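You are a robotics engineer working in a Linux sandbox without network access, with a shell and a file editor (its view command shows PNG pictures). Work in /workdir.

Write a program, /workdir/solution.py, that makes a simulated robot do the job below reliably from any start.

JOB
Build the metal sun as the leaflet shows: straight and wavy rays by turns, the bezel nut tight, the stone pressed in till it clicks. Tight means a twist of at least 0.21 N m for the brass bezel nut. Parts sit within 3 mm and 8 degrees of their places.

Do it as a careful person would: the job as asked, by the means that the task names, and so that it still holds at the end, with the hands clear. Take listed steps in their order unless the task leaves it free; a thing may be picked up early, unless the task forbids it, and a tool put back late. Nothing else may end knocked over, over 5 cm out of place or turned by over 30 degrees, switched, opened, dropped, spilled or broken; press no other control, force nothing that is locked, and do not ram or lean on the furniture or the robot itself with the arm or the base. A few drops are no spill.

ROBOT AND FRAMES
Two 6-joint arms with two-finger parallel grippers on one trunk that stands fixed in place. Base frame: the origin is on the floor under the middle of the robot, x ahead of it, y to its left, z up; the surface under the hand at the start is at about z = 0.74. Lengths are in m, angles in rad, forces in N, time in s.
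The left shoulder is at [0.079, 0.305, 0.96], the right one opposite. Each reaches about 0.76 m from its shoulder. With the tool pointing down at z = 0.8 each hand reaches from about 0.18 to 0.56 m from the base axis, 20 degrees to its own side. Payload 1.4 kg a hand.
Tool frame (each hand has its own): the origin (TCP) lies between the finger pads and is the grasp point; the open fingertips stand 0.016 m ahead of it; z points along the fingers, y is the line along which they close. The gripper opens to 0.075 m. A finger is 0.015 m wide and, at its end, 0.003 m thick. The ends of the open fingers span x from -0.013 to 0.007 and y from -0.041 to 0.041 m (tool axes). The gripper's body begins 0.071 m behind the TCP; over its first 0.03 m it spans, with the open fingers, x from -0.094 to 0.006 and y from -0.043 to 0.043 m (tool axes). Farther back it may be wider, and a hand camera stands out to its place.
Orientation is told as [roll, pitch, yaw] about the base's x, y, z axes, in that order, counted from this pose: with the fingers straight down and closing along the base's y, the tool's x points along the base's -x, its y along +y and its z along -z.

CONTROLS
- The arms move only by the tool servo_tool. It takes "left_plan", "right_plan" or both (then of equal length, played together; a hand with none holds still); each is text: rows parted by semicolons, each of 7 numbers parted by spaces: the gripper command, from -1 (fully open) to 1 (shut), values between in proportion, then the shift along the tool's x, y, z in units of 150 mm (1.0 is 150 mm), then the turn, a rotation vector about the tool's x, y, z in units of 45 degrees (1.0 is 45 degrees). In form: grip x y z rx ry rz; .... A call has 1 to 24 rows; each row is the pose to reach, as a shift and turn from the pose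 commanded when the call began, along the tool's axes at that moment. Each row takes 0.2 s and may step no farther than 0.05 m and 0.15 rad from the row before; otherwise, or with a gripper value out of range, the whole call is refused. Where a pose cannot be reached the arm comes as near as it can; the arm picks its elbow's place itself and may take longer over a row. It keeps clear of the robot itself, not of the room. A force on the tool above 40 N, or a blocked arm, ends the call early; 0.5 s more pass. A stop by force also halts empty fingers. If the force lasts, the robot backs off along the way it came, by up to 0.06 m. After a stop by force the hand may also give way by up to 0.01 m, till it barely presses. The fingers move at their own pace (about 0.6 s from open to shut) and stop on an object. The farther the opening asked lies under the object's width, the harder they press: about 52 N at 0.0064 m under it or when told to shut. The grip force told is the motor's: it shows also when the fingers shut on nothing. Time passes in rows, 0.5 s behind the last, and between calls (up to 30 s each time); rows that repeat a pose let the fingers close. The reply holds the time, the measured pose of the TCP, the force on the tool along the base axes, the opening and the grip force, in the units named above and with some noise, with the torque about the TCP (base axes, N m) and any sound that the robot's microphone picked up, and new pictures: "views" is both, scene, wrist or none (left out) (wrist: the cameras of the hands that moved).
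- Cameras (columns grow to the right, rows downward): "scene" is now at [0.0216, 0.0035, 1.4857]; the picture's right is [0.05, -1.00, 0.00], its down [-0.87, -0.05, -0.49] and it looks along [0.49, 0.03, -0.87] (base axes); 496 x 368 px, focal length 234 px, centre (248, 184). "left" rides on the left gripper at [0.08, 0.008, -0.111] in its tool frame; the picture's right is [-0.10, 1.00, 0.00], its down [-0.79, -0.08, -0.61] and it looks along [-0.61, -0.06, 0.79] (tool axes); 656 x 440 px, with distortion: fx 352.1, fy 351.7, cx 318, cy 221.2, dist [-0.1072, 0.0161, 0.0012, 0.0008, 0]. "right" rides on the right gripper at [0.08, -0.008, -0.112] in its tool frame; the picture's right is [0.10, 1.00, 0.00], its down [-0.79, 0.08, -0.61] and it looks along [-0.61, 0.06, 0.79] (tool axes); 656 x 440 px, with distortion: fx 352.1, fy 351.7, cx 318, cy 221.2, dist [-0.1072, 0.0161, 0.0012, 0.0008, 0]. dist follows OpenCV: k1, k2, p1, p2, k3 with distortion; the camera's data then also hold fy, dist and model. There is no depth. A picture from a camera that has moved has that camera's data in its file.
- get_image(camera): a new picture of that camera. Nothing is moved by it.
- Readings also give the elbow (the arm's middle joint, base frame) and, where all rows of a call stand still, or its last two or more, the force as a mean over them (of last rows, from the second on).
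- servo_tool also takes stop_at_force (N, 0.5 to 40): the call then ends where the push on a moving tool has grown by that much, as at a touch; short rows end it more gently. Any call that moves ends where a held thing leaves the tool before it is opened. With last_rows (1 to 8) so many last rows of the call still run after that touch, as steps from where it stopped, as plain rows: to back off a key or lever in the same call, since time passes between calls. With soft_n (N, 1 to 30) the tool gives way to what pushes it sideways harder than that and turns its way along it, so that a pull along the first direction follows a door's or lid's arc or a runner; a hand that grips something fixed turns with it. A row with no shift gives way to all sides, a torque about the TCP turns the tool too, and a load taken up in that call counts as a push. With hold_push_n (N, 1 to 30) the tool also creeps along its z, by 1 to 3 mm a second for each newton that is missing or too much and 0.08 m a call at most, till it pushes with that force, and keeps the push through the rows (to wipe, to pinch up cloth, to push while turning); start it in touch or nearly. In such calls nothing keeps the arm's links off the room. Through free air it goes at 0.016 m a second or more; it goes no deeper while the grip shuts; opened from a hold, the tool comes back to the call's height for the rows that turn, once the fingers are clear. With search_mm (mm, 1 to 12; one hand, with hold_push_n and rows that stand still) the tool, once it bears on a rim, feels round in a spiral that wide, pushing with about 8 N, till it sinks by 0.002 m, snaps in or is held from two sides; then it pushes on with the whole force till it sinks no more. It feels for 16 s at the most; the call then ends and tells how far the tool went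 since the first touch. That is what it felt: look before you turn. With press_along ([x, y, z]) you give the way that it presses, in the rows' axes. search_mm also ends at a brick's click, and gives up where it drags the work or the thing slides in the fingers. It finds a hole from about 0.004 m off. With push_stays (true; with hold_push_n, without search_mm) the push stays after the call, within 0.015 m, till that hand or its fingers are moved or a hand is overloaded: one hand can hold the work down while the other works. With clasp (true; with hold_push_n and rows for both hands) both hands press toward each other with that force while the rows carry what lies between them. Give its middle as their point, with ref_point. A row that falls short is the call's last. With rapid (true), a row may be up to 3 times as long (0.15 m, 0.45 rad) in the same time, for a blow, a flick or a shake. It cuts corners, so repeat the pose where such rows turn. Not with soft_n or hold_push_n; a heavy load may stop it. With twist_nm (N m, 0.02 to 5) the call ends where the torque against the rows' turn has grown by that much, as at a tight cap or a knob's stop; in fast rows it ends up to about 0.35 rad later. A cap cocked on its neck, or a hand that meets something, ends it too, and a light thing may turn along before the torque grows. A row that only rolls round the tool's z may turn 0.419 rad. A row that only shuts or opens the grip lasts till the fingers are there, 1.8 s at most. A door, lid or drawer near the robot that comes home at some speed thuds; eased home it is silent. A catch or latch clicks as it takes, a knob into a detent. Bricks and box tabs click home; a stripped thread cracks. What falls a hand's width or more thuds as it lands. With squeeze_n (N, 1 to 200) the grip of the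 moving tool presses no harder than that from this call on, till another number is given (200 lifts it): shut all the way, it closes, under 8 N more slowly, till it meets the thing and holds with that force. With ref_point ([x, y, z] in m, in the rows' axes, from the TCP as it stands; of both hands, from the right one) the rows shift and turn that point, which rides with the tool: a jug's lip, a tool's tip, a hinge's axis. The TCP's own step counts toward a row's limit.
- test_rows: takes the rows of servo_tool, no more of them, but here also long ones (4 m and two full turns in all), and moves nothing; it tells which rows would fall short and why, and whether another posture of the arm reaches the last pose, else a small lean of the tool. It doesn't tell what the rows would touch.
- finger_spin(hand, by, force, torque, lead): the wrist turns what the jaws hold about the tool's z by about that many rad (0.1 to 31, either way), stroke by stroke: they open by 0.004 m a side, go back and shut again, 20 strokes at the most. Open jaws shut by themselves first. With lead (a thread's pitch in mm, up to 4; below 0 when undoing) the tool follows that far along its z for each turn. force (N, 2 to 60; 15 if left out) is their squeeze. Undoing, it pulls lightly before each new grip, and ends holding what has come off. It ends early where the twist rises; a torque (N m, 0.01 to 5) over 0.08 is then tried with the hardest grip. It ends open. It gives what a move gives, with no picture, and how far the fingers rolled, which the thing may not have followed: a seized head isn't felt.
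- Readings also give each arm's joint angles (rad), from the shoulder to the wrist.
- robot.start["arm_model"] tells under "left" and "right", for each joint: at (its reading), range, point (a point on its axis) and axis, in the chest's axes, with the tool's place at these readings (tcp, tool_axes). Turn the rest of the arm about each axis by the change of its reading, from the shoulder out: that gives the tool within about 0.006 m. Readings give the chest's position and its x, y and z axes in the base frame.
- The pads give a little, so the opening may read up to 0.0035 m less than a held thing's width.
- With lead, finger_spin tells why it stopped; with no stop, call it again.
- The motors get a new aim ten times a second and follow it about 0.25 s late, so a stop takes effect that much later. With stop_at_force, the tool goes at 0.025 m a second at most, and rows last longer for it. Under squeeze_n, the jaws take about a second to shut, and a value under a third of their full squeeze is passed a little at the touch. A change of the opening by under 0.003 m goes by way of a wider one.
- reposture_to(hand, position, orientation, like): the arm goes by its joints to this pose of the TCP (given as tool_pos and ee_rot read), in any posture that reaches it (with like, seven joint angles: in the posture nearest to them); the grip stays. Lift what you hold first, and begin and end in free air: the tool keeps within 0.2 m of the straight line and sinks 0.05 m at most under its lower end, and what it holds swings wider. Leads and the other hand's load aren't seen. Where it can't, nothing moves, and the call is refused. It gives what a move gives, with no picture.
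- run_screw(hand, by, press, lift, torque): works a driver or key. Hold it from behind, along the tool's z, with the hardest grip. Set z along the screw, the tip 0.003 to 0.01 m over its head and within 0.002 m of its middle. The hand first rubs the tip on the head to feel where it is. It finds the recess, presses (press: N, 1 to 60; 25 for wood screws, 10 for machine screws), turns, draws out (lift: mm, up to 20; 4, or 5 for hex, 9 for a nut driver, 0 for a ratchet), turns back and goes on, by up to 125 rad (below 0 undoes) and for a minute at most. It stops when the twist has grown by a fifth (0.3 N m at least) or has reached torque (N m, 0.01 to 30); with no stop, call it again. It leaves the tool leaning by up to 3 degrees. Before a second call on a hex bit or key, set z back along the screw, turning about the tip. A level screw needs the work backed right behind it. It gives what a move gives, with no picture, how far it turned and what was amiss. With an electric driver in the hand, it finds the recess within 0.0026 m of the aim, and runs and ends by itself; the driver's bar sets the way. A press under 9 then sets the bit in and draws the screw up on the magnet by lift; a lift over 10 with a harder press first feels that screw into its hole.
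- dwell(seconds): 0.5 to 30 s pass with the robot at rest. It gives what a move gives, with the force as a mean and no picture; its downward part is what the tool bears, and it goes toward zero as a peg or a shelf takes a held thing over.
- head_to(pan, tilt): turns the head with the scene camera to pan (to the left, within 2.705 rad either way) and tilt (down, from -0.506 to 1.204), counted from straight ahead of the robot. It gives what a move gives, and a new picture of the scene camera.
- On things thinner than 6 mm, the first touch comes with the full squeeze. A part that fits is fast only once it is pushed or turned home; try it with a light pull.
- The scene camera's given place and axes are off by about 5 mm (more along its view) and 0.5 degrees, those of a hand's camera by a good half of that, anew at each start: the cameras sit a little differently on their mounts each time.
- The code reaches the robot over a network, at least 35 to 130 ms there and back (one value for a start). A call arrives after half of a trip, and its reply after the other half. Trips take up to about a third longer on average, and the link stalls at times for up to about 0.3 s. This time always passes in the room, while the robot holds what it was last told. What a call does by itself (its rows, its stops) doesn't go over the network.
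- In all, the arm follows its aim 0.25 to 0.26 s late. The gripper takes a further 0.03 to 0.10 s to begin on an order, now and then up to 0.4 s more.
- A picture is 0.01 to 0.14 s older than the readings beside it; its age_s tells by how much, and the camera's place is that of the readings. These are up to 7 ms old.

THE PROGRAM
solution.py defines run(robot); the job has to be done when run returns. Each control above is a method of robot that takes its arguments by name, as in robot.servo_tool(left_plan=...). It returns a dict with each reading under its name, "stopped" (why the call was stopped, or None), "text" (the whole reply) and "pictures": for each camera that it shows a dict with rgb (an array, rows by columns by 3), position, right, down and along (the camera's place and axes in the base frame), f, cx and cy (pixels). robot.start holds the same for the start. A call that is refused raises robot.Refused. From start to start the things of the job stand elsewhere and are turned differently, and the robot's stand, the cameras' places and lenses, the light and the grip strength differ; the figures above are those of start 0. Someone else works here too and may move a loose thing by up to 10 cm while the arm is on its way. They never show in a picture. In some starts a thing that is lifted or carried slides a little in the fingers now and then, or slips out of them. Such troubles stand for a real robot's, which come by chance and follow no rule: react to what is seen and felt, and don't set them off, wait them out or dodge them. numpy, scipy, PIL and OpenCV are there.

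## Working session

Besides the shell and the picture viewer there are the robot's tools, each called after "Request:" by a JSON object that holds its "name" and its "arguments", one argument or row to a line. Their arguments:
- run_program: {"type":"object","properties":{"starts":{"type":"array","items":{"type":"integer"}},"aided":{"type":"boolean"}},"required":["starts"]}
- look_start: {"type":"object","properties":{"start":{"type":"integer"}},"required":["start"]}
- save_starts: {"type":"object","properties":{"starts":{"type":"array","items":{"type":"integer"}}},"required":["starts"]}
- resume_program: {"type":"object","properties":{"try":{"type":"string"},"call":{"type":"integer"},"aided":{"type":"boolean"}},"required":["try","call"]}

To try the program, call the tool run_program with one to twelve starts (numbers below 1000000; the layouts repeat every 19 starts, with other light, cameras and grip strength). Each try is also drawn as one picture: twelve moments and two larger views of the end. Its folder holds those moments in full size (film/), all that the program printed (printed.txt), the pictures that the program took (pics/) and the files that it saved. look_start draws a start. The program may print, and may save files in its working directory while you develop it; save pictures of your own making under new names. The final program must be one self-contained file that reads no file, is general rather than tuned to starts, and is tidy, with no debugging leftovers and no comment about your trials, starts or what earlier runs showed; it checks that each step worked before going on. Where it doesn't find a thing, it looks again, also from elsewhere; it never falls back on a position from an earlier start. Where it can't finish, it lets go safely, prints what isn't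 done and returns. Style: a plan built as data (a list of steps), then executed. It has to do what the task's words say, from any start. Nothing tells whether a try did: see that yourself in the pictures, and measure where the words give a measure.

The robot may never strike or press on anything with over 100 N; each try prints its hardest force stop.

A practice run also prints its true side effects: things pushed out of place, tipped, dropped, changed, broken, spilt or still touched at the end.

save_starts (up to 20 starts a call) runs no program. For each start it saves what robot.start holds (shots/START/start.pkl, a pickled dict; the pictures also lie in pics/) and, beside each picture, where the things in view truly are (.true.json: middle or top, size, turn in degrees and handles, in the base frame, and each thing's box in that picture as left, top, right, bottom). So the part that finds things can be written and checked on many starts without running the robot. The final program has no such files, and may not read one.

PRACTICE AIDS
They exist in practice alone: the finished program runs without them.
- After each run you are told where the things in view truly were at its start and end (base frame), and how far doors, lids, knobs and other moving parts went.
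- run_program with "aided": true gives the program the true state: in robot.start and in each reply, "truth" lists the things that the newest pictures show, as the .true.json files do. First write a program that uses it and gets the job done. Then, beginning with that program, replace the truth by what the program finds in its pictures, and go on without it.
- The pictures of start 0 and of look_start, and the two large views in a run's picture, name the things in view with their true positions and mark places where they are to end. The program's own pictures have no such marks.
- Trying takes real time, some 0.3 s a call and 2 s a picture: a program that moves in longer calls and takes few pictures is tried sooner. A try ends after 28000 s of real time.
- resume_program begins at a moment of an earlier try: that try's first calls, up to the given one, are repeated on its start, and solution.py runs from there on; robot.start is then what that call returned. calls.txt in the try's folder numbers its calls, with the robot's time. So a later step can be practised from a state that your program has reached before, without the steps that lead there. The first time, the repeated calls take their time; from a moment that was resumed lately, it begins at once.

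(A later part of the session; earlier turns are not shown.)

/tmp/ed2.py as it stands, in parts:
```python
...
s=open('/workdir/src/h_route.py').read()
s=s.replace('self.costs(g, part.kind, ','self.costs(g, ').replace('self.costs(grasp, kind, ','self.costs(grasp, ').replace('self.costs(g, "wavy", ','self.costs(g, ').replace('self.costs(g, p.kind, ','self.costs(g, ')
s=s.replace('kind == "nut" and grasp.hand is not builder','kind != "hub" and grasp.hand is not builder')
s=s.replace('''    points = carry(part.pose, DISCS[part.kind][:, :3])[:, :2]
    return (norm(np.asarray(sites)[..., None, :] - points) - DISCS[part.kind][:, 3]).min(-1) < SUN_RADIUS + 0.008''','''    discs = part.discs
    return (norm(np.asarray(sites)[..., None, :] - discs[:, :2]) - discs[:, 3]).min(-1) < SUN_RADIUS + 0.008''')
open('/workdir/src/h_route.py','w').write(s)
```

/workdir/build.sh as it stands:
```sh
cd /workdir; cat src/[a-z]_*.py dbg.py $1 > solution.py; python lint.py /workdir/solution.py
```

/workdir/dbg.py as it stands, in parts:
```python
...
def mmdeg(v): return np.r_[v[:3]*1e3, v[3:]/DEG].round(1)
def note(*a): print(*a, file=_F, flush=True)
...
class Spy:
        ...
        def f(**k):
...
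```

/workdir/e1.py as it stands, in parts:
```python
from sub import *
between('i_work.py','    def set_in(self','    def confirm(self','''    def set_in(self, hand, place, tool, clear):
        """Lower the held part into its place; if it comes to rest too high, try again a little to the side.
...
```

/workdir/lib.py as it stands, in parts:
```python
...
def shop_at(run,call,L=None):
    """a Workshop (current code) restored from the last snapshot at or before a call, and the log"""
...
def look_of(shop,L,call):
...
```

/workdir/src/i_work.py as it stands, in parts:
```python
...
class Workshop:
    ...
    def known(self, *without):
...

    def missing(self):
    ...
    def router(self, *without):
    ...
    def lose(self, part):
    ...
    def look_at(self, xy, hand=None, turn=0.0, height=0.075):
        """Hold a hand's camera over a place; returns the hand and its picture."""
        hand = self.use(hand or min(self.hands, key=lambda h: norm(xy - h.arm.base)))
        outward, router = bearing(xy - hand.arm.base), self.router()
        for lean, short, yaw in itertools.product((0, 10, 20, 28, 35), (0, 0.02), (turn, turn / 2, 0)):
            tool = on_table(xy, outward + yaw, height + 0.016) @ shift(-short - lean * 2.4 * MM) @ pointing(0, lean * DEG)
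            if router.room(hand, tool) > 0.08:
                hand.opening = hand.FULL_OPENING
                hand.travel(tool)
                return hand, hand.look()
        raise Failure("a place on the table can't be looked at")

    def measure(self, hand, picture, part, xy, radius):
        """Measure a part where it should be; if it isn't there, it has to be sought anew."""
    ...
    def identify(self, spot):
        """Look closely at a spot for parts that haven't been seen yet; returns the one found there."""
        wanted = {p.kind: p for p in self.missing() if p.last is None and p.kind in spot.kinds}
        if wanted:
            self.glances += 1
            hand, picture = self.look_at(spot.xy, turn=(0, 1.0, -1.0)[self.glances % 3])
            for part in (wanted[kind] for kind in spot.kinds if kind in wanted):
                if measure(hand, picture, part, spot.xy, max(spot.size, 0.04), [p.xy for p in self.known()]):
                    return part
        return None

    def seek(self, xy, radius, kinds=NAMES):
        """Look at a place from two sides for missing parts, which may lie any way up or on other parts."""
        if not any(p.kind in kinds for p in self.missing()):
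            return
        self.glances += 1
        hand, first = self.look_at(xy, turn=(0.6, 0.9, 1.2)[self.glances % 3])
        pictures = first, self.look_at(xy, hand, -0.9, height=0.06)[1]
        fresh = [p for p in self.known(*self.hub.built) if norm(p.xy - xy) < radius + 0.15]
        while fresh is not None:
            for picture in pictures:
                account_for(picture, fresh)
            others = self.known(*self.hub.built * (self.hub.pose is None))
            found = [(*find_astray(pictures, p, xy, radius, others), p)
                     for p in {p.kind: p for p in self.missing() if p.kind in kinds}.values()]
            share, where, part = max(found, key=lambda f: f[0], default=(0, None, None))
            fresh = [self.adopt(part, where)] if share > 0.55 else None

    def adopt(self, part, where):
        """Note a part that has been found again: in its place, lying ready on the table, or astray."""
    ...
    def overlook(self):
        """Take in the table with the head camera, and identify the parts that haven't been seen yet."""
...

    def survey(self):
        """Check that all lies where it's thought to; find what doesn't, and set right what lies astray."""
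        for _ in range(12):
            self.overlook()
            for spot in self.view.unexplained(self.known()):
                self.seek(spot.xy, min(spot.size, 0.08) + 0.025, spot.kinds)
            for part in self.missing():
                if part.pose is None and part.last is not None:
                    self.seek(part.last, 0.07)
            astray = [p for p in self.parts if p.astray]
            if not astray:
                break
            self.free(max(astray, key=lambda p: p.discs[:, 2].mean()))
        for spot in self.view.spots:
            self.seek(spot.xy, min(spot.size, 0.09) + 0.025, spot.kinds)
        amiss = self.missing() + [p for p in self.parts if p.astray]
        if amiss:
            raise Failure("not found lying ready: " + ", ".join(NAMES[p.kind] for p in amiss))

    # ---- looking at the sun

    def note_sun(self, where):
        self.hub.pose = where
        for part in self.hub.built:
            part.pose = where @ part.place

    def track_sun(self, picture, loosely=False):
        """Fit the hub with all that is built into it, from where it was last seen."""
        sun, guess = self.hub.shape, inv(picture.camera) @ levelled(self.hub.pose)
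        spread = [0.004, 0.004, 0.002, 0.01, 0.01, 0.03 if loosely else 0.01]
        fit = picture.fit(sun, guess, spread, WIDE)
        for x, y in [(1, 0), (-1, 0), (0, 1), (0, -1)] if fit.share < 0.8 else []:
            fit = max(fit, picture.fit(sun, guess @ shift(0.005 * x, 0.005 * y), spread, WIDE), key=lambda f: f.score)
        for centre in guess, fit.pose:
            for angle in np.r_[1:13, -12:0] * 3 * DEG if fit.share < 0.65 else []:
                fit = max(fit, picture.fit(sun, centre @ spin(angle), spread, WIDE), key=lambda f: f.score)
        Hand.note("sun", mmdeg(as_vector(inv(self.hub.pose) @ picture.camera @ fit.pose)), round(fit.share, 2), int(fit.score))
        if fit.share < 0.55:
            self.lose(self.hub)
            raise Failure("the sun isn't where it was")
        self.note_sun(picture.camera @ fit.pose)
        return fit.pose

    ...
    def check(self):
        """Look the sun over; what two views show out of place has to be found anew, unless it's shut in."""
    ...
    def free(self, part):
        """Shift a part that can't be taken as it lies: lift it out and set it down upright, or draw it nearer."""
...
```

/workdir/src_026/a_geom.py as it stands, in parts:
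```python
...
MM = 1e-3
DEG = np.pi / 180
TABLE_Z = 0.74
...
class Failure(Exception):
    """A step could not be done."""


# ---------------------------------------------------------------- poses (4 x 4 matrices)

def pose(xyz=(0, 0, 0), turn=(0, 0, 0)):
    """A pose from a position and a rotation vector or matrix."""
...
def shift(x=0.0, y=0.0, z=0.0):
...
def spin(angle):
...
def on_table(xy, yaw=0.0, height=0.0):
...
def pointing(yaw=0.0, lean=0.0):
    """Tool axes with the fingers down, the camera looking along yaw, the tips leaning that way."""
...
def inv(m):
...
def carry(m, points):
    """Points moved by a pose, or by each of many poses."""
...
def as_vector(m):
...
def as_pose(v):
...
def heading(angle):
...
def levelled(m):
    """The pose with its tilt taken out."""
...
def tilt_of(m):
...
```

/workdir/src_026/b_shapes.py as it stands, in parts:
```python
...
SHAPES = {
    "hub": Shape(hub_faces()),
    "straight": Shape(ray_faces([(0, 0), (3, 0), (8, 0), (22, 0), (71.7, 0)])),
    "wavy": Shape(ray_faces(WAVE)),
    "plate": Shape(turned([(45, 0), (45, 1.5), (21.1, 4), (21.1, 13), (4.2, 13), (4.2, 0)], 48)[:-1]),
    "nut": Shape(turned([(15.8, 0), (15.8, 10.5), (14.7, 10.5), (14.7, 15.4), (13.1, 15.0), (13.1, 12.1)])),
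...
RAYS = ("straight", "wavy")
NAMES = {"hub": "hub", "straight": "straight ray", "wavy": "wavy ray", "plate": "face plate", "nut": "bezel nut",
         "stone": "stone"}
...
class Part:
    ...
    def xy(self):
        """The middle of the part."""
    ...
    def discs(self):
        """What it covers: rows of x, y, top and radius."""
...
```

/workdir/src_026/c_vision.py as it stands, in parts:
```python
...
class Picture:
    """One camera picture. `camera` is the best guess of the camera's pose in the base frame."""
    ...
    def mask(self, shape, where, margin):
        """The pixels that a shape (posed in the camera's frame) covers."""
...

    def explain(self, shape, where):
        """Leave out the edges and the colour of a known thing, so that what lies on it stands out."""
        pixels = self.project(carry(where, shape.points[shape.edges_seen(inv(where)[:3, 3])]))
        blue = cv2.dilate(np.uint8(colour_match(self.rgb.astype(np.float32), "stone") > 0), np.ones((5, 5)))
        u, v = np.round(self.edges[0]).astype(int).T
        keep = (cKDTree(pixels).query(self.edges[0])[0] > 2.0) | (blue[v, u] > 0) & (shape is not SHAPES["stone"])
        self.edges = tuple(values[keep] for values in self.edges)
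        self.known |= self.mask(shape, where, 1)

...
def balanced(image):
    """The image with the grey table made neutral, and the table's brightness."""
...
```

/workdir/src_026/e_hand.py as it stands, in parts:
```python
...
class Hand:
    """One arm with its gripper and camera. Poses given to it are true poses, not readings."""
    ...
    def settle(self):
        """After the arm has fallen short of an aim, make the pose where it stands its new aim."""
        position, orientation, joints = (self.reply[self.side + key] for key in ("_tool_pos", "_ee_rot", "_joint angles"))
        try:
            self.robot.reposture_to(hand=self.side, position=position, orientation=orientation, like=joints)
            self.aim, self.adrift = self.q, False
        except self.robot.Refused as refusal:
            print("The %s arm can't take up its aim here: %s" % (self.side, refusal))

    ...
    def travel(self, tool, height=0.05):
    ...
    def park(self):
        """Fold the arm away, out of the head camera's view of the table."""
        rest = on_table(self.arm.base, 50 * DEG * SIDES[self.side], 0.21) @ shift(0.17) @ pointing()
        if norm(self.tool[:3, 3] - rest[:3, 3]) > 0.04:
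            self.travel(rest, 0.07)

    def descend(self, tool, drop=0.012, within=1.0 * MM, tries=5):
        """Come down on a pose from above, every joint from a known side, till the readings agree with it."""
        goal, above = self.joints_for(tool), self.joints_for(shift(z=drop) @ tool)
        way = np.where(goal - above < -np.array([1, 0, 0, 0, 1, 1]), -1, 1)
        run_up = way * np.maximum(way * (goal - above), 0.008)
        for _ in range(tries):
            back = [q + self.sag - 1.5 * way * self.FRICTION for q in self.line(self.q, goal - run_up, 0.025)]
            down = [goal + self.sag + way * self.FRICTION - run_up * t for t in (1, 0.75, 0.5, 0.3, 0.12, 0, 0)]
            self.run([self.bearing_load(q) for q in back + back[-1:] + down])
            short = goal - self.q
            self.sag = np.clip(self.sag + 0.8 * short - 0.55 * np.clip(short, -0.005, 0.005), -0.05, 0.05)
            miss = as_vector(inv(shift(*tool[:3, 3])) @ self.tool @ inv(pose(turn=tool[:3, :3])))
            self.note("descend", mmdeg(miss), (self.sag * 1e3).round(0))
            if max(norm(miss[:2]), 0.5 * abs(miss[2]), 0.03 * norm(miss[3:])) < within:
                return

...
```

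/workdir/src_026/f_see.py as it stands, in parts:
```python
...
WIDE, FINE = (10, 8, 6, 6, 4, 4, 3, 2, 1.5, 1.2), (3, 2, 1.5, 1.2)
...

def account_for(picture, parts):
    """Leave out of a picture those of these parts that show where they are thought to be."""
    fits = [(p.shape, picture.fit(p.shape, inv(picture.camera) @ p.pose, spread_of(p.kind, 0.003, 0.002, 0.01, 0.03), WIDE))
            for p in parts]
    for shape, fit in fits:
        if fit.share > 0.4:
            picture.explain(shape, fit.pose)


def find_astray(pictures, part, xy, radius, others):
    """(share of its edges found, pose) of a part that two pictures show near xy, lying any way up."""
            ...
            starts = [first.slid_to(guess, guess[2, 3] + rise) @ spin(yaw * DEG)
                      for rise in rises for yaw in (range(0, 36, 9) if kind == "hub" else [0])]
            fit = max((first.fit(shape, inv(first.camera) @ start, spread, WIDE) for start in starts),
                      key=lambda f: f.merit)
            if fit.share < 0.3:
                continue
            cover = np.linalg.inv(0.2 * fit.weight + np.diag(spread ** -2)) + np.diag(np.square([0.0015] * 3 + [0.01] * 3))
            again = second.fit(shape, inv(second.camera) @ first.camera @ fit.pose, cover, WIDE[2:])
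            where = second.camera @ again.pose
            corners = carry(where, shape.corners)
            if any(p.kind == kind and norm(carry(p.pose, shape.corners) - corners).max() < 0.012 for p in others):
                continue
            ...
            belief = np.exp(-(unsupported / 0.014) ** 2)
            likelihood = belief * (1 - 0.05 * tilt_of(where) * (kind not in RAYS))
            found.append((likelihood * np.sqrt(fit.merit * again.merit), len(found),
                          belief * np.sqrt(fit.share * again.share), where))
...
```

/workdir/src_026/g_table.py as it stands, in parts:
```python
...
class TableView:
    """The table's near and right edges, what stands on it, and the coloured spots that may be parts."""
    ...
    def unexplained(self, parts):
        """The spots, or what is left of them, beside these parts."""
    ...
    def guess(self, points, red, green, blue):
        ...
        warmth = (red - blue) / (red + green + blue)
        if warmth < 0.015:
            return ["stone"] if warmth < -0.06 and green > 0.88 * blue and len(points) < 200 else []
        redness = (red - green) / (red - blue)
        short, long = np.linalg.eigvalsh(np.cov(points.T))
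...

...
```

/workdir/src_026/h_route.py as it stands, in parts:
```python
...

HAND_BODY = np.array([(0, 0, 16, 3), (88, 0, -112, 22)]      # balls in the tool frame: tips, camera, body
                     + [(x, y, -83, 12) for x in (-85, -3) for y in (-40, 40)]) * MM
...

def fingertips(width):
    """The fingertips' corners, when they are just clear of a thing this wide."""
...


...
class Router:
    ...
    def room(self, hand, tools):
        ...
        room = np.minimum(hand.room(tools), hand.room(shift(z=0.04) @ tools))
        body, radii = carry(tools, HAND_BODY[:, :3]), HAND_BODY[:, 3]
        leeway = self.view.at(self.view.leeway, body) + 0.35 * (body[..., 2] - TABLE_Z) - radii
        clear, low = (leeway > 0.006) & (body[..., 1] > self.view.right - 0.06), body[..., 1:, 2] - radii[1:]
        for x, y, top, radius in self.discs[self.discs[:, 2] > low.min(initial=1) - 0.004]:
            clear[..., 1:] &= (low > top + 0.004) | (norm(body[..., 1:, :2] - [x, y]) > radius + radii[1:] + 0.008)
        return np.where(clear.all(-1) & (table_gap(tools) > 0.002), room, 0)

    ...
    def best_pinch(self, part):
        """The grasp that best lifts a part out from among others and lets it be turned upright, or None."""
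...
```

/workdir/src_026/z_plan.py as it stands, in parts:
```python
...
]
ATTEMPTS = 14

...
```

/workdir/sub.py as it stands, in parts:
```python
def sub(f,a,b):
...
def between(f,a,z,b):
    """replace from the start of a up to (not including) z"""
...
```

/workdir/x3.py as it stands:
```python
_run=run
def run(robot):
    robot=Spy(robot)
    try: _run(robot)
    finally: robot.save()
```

```bash
cd /workdir && cat > e3.py <<'EOF'
from sub import *
# hand body with the fingers' backs
between('h_route.py','HAND_BODY = np.array','def fingertips','''HAND_BODY = np.array([(0, 0, 16, 3, 3), (-31, 0, -10, 14, 0), (-48, 0, -34, 24, 0), (-66, 0, -58, 34, 0),
                      (88, 0, -112, 22, 22), (-85, 0, -83, 12, 12)]
                     + [(x, y, -83, 12, 12) for x in (-85, -3) for y in (-40, 40)]) * MM
"""Points of the fingertips, the fingers' backs, the camera and the gripper's body, and their reach across and down."""


def table_gap(tools):
    """How high the camera and the gripper's body stay over the table."""
    return (carry(tools, HAND_BODY[4:, :3])[..., 2] - HAND_BODY[4:, 4]).min(-1) - TABLE_Z


''')
sub('h_route.py','''        body, radii = carry(tools, HAND_BODY[:, :3]), HAND_BODY[:, 3]
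''','''        body, (across, radii) = carry(tools, HAND_BODY[:, :3]), HAND_BODY[:, 3:].T
''')
sub('h_route.py','> radius + radii[1:] + 0.008)','> radius + across[1:] + 0.008)')
# spots that glint or touch
sub('g_table.py','''        if warmth < 0.015:
            return ["stone"] if warmth < -0.06 and green > 0.88 * blue and len(points) < 200 else []
        redness''','''        if warmth < -0.06:
            return ["stone"] if green > 0.88 * blue and len(points) < 200 else []
        if warmth < 0.015:    # a part that glints looks grey, and so does the stone when it touches another part
            return list(NAMES) if 60 < len(points) < 600 and red > 0.7 else []
        redness''')
# colour check
sub('c_vision.py','''    def explain(self, shape, where):''','''    def has_colour(self, kind, where):
        """Whether enough of what a part (posed in the camera's frame) covers has that part's colour."""
        red, green, blue = balanced(self.rgb.astype(np.float32))[0][self.mask(SHAPES[kind], where, 0) > self.hidden].T
        warmth, copper = (red - blue) / (red + green + blue + 20), red - green > 0.47 * (red - blue)
        suits = warmth < -0.12 if kind == "stone" else (warmth > 0.1) & (copper == (kind in ("wavy", "plate")))
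        return suits.sum() > 0.15 * len(suits)

    def explain(self, shape, where):''')
sub('f_see.py','''            where = second.camera @ again.pose
''','''            if not (part.built or first.has_colour(kind, fit.pose) or second.has_colour(kind, again.pose)):
                continue
            where = second.camera @ again.pose
''')
sub('f_see.py','''def account_for(picture, parts):''','''def fit_sun(picture, hub, play, good):
    """Fit the hub with all that is built into it; if the fit isn't good, also shifted and turned from where it was."""
    sun, guess = hub.shape, inv(picture.camera) @ levelled(hub.pose)
    spread = [0.004, 0.004, 0.002, 0.01, 0.01, play]
    fit = picture.fit(sun, guess, spread, WIDE)
    for x, y in [(1, 0), (-1, 0), (0, 1), (0, -1)] if fit.share < 0.8 else []:
        fit = max(fit, picture.fit(sun, guess @ shift(0.005 * x, 0.005 * y), spread, WIDE), key=lambda f: f.score)
    for centre in guess, fit.pose:
        for angle in np.r_[1:13, -12:0] * 3 * DEG if fit.share < good else []:
            fit = max(fit, picture.fit(sun, centre @ spin(angle), spread, WIDE), key=lambda f: f.score)
    Hand.note("sun", mmdeg(as_vector(inv(hub.pose) @ picture.camera @ fit.pose)), round(fit.share, 2), int(fit.score))
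    return fit


def account_for(picture, parts):''')
between('i_work.py','    def track_sun(self','        if fit.share < 0.55:\n            self.lose(self.hub)','''    def find_sun(self):
        """Make sure where the sun stands, lest its rays be taken for loose ones; other parts may lie on it."""
        if self.hub.pose is not None:
            picture = self.look_at(self.hub.xy, self.builder, 0.9)[1]
            fit = fit_sun(picture, self.hub, 0.03, 0.85)
            if fit.share > 0.4:
                return self.note_sun(levelled(picture.camera @ fit.pose))
            self.lose(self.hub)
        self.seek(self.hub.last, 0.1, ["hub"])

    def track_sun(self, picture, loosely=False):
        """Note where the sun stands now; returns its pose in the camera's frame."""
        fit = fit_sun(picture, self.hub, 0.03 if loosely else 0.01, 0.65)
''')
# places that can't be looked at
sub('a_geom.py','''    """A step could not be done."""
''','''    """A step could not be done."""


class OutOfSight(Failure):
    """No hand's camera can be held over a place."""
''')
sub('i_work.py','''        for lean, short, yaw in itertools.product((0, 10, 20, 28, 35), (0, 0.02), (turn, turn / 2, 0)):
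            tool = on_table(xy, outward + yaw, height + 0.016) @ shift(-short - lean * 2.4 * MM) @ pointing(0, lean * DEG)
''','''        stances = list(itertools.product((0, 10, 20, 28, 35), (0, 0.02))) + [(20, 0.06), (35, 0.06)]
        for (lean, short), yaw in itertools.product(stances, (turn, turn / 2, 0)):
            tool = on_table(xy, outward + yaw, height + 0.016) @ shift(-short - lean * 2.4 * MM) @ pointing(0, lean * DEG)
''')
sub('i_work.py','raise Failure("a place on the table','raise OutOfSight("a place on the table')
between('i_work.py','        if wanted:\n            self.glances','    def seek(self','''        if not wanted:
            return None
        self.glances += 1
        try:
            hand, picture = self.look_at(spot.xy, turn=(0, 1.0, -1.0)[self.glances % 3])
        except OutOfSight:
            return None
        for part in (wanted[kind] for kind in spot.kinds if kind in wanted):
            if measure(hand, picture, part, spot.xy, max(spot.size, 0.04), [p.xy for p in self.known()]):
                return part
        return None

''')
sub('i_work.py','''        hand, first = self.look_at(xy, turn=(0.6, 0.9, 1.2)[self.glances % 3])
        pictures = first, self.look_at(xy, hand, -0.9, height=0.06)[1]
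''','''        try:
            hand, first = self.look_at(xy, turn=(0.6, 0.9, 1.2)[self.glances % 3])
            pictures = first, self.look_at(xy, hand, -0.9, height=0.06)[1]
        except OutOfSight:
            return
''')
between('i_work.py','    def survey(self):','    # ---- looking at the sun','''    def survey(self):
        """Check that all lies where it's thought to; find what doesn't, and set right what lies astray."""
        disturbed = False
        for _ in range(12):
            self.overlook()
            if self.missing() and self.hub.built:
                disturbed = True
                self.find_sun()
            for spot in self.view.unexplained(self.known()):
                self.seek(spot.xy, min(spot.size, 0.08) + 0.025, spot.kinds)
            for part in self.missing():
                if part.pose is None and part.last is not None:
                    self.seek(part.last, 0.07)
            astray = [p for p in self.parts if p.astray]
            if not astray:
                break
            self.free(max(astray, key=lambda p: p.discs[:, 2].mean()))
        for spot in self.view.spots:
            self.seek(spot.xy, min(spot.size, 0.09) + 0.025, spot.kinds)
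        for part in self.missing() * 3:
            if part.pose is None and part.last is not None:
                self.seek(part.last + 0.12 * heading(2.4 * self.glances), 0.08)
        amiss = self.missing() + [p for p in self.parts if p.astray]
        if amiss:
            raise Failure("not found lying ready: " + ", ".join(NAMES[p.kind] for p in amiss))
        if disturbed:
            self.check()

''')
# hands
sub('e_hand.py','''            self.travel(rest, 0.07)
''','''            self.travel(rest, 0.07)
            self.settle()
''')
sub('e_hand.py','''"""After the arm has fallen short of an aim, make the pose where it stands its new aim."""''','''"""Make the pose where the arm stands its new aim, since rows only count from the robot's own last aim."""''')
sub('e_hand.py','''            short = goal - self.q
''','''            if self.tool[2, 3] > tool[2, 3] + 0.008 and self.reply[self.side + "_force"][2] > 8:
                raise Failure("the %s hand came down on something" % self.side)
            short = goal - self.q
''')
EOF
./py e3.py && sh build.sh x3.py && cat x9.py x10.py && sed -n 1,200p dbg.py
```

```text
def all_truth(robot,shop):
    r=robot.head_to(pan=0.0,tilt=1.05)
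    for t in r.get('truth',[]):
        k=KIND.get(t['name'])
        if k and (t['tilt']>3 or t['foot_top_z'][0]>.7425): note('   TRUE',k,t['centre'],t['yaw'],'tilt',t['tilt'],t['foot_top_z'])
def grab(shop,part):
    for _ in range(5):
        r=shop.router(part); G=Grasp.all(shop.hands,part.kind); here=turns(part.kind,part.pose)
        C=np.array([r.costs(g,here)+(0 if g.hand is shop.builder else .6) for g in G]); i,j=np.unravel_index(C.argmin(),C.shape)
        if np.isinf(C.min()): shop.free(part); continue
        if shop.take(part,G[i],here[j]): return G[i].hand
    raise Failure('grab')
def drop_at(shop,hand,xy,h,rng):
    part=hand.part; r=shop.router(part); g=Grasp(hand,inv(hand.held),hand.width)
    W=np.array([on_table(xy,y*DEG,h)@shift(-.02*(part.kind in RAYS)) for y in range(0,360,15)]); c=r.costs(g,W,True)+rng.random(len(W))
    if np.isinf(c.min()): raise Failure('drop')
    hand.travel(W[c.argmin()]@g.tool,.05); finish_drop(shop,hand)
def finish_drop(shop,hand):
    part=hand.part; part.pose=hand.tool@hand.held; shop.let_go(hand); shop.lose(part)
def flip(shop,part,rng,side=False):
    global landings
    r=shop.router(part); best=[]
    for g in Grasp.pinches(shop.hands,part):
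        if np.isfinite(r.costs(g,part.pose)): best.append((max(map(tilt_of,landings(part,inv(g.tool),g.width)))-.1*g.penalty,len(best),g))
    if not best: raise Failure('flip')
    g=max(best)[2]; part.astray=True
    if not shop.take(part,g,part.pose): part.astray=False; raise Failure('flip take')
    old=landings; landings=lambda *a: old(*a)[::-1]
    try: shop.put_away(g.hand)
    finally: landings=old
def scenario(shop,name,rng):
    near=lambda k: min(shop.loose(*k),key=lambda p:norm(p.xy-shop.hub.xy)+.2*rng.random())
    if name=='ray on hub': drop_at(shop,grab(shop,near(RAYS)),shop.hub.xy+heading(rng.random()*6.3)*rng.uniform(.02,.07),.032,rng)
    if name=='ray on ray':
        a=near(RAYS); b=min((p for p in shop.loose() if p is not a),key=lambda p:norm(p.xy-a.xy)); drop_at(shop,grab(shop,a),b.xy+rng.normal(size=2)*.006,.024,rng)
    if name=='flip ray': flip(shop,near(RAYS),rng)
    if name in('flip nut','flip stone'):
        p=near([name[5:]]); flip(shop,p,rng)
    if name in('nut on sun','stone on sun','plate on sun'): drop_at(shop,grab(shop,near([name.split()[0]])),shop.hub.xy+heading(rng.random()*6.3)*rng.uniform(.01,.06),.034,rng)
    if name=='hub on ray':
        b=near(RAYS); drop_at(shop,grab(shop,shop.hub),b.xy+heading(rng.random()*6.3)*.025,.02,rng)
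def run(robot):
    robot=Spy(robot); shop=Workshop(robot); rng=np.random.default_rng(int(abs(robot.start['left_tool_pos'][0])*1e4))
    def steps(n):
        global PLAN
        old=PLAN; PLAN=old[:n]
        try: note('LEFT',[s.title for s in build(shop)])
        finally: PLAN=old
    def fault(name):
        note('===== FAULT',name,robot.mark(shop,name))
        try: scenario(shop,name,rng)
        except Failure as e: note('SCENARIO FAILED',e)
        for k in range(3):
            try:
                shop.recover(); shop.park(); all_truth(robot,shop); note('===== recover',robot.mark(shop,name)); shop.survey(); note('RECOVERED',name,k); break
            except Failure as e: note('TROUBLE',e)
        else: note('GAVE UP',name); return False
        shop.park(); all_truth(robot,shop); return True
    try:
        steps(1)
        if rng.random()<.5 and not fault('hub on ray'): return
        steps(4)
        names=['ray on hub','ray on ray','flip ray','flip nut','flip stone','nut on sun','stone on sun','plate on sun','ray on hub','flip ray']
        for i in rng.permutation(len(names))[:6]:
            if not fault(names[i]): return
        steps(5)
    finally: robot.save()

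def _run(robot):
    def look(): robot.get_image(camera='left')
    R=Rotation.from_euler('xyz',robot.start['left_ee_rot']).as_matrix()@DOWN
    def go(*v):
        d=R.T@np.array(v)*MM/.15
        robot.servo_tool(left_plan='; '.join('0.04 %f %f %f 0 0 0'%tuple(d*t) for t in (.5,1,1)))
        look()
    look(); robot.dwell(seconds=.5); look(); robot.dwell(seconds=2); look()
    go(0,0,5); go(0,0,-5); go(-5,0,0); go(-5,0,0); go(-10,0,0); go(10,0,0); go(5,0,0); go(5,0,0); go(5,0,0); robot.dwell(seconds=2); look(); go(-5,0,0)
def run(robot):
    robot=Spy(robot)
    try: _run(robot)
    finally: robot.save()


# ---- development wrapper
import pickle as _pk
np.set_printoptions(suppress=True, linewidth=200, precision=3)
_F = open('dbg.txt', 'w')
def mmdeg(v): return np.r_[v[:3]*1e3, v[3:]/DEG].round(1)
def note(*a): print(*a, file=_F, flush=True)
Hand.note = staticmethod(note)
class Spy:
    def __init__(s, robot):
        s.r = robot; s.start = robot.start; s.Refused = robot.Refused; s.log = []; s.states = {}; s.f = open('log.pkl', 'wb'); s.f.write(b'\x80\x03].'); s.add(('start', {}, robot.start))
        if 'arm_model' not in s.start: s.start['arm_model'] = _pk.load(open('/workdir/shots/0/start.pkl', 'rb'))['arm_model']
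    def __getattr__(s, name):
        def f(**k):
            r = getattr(s.r, name)(**k); s.add((name, k, r))
            known = ('stopped', 'text', 'clock', 'pictures', 'chest', 'head', 'left_', 'right_', 'truth', 'taken', 'stops so far', 'hardest press')
            extra = {a: b for a, b in r.items() if not a.startswith(known) and 'joints allow' not in a}
            if r.get('stopped') or extra or name not in ('servo_tool', 'get_image'): note('#', len(s.log)-1, name, r.get('stopped'), extra)
            if name == 'get_image': note('# pic', len(s.log)-1)
            return r
        return f
    def add(s, e):
        s.f.seek(-1, 1); s.f.write(_pk.dumps(e, protocol=3)[2:-1] + b'a.'); s.f.flush()
        s.log.append((e[0], e[1], {a: b for a, b in e[2].items() if a != 'pictures'}))
    def save(s): _pk.dump(s.states, open('states.pkl', 'wb'))
    def mark(s, shop, title): s.states[len(s.log)-1] = (title, snapshot(shop)); s.save(); return len(s.log)-1
KIND={'sun hub':'hub','straight brass ray':'straight','wavy copper ray':'wavy','copper face plate':'plate','brass bezel nut':'nut','turquoise centre stone':'stone'}

def snapshot(shop):
    P=shop.parts; c=shop.calibration
    return copy.deepcopy(dict(parts=[(p.kind,p.pose,p.place) for p in P],flags=dict(prepared=shop.prepared,twist=shop.twist,pressed=shop.pressed),extra=[(p.astray,p.last) for p in P],sounds=shop.sounds,offset=shop.offset,site=shop.site,builder=shop.builder and shop.builder.side,state=c.state,cover=c.cover,
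        slots={(k if isinstance(k,str) else P.index(k)):v for k,v in c.slots.items()},
        hands=[dict(mount=h.mount,mount_fits=h.mount_fits,aim=h.aim,opening=h.opening,held=h.held,gripped=h.gripped,grip_width=h.grip_width,part=h.part and P.index(h.part)) for h in shop.hands]))
def restore(shop,S):
    P=shop.parts; c=shop.calibration
    for p,(k,a,b) in zip(P,S['parts']): p.pose,p.place=a,b
    shop.offset,shop.site,c.state,c.cover=S['offset'],S['site'],S['state'],S['cover']
    F=dict(S['flags']); F.setdefault('prepared',F.pop('ready',False)); F.pop('clicked',0); shop.__dict__.update(F); shop.sounds[:]=S.get('sounds',[])
    for p,(a,b) in zip(P,S.get('extra',[(False,None)]*14)): p.astray,p.last=a,b
    shop.builder=next((h for h in shop.hands if h.side==S['builder']),None)
    c.slots={(k if isinstance(k,str) else P[k]):v for k,v in S['slots'].items()}
    for h,d in zip(shop.hands,S['hands']):
        h.__dict__.update(d); h.part=None if d['part'] is None else P[d['part']]
def truths(robot,kind):
    for n,k,r in robot.log[::-1]:
        t=[(t['centre'],t['yaw'],t['tilt']) for t in r.get('truth',[]) if KIND.get(t['name'])==kind]
        if t: return t
    return []
```

```bash
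cd /workdir && cat > e4.py <<'EOF'
from sub import *
sub('f_see.py','''            likelihood = belief * (1 - 0.05 * tilt_of(where) * (kind not in RAYS))
''','''            teetering = beneath == TABLE_Z and 10 * DEG < tilt_of(where) < 60 * DEG
            likelihood = belief * (1 - 0.05 * tilt_of(where) * (kind not in RAYS)) * (0.75 if teetering else 1)
''')
sub('z_plan.py','ATTEMPTS = 14','ATTEMPTS = 20')
EOF
./py e4.py && sh build.sh x3.py && cat > t48.py <<'EOF'
from lib import *
# offline checks of this round's changes
shop,L=shop_at('026_start20',319)
ray=shop.missing()[0]; shop.view=TableView(Picture(L[311][2]['pictures']['scene']) if L[311][0]=='head_to' else Picture(next(l for l in L[319::-1] if l[0]=='head_to')[2]['pictures']['scene']),shop.offset)
shop.adopt(ray,as_pose(np.r_[.4893,-.2724,.7508,np.array([-135.5,-95.8,16.6])*DEG]))
g=shop.router(ray).best_pinch(ray); print('pinch',g.hand.side,g.lean/DEG,g.penalty)
for c in 331,334:
    h,p=look_of(shop,L,c); f=fit_sun(p,shop.hub,.03,.85)
shop,L=shop_at('026_start33',367); V=TableView(Picture(L[367][2]['pictures']['scene']),shop.offset)
print([(s.xy.round(2),s.kinds[:2]) for s in V.unexplained(shop.known())])
shop,L=shop_at('026_start36',293); V=TableView(Picture(L[73][2]['pictures']['scene']),shop.offset)
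print([(s.xy.round(2),s.kinds[:2]) for s in V.spots if len(s.kinds)==6])
P=[look_of(shop,L,c)[1] for c in (293,296)]
print(find_astray(P,Part('wavy'),np.array([.72,-.08]),.07,shop.known()))
shop,L=shop_at('026_start34',100000)
import re
lines=open('runs/026_start34/dbg.txt').read().split('\n'); j=next(i for i,l in enumerate(lines) if 'face plate has slipped' in l)
pics=[int(l.split()[2]) for l in lines[j:j+30] if l.startswith('# pic')][:2]
shop,L=shop_at('026_start34',pics[0],L)
for c in pics: h,p=look_of(shop,L,c); t=time.time(); fit_sun(p,shop.hub,.03,.85); print(time.time()-t)
print('\n'.join(l[:120] for l in lines[j:j+30] if l.startswith('ADOPT')))
EOF
./py t48.py
```

```text
Traceback (most recent call last):
  File "/workdir/t48.py", line 4, in <module>
    ray=shop.missing()[0]; shop.view=TableView(Picture(L[311][2]['pictures']['scene']) if L[311][0]=='head_to' else Picture(next(l for l in L[319::-1] if l[0]=='head_to')[2]['pictures']['scene']),shop.offset)
        ~~~~~~~~~~~~~~^^^
IndexError: list index out of range
```

```bash
cd /workdir && sed -i 's/^ray=shop.missing()\[0\]; /ray=next(p for p in shop.parts if p.astray or p.pose is None or p.kind=="straight" and p.place is None and p.xy[1]<-.2); shop.lose(ray); /' t48.py && ./py t48.py
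```

```text
    ADOPT straight [ 489.3 -272.4  750.8 -135.5  -95.8   16.6] 163 astray 
pinch right 44.0 0.0
    sun [ 0.3  1.2  0.4 -0.2  0.1  1.5] 0.17 162
    sun [-0.8  1.1 -0.2 -0.1  0.1 -9.7] 0.13 143
[]
[(array([ 0.51, -0.13]), ['hub', 'straight']), (array([0.7 , 0.13]), ['hub', 'straight'])]
    astray? wavy 
(0, None)
    sun [ 5.7  3.   0.9  0.3  0.3 -0.5] 0.99 454
0.09595966339111328
    sun [0.  0.  0.  0.1 0.2 0. ] 0.0 0
4.626553773880005
ADOPT plate [603.6 283.3 739.1  -0.1   0.1   0. ] 0  
```

```bash
cd /workdir && sh build.sh x3.py && rm -rf src_027 && cp -r src src_027 && df -h . | tail -1 && du -sh runs
```

```text
/dev/vda        252G   14G   68G  18% /
12G	runs
```

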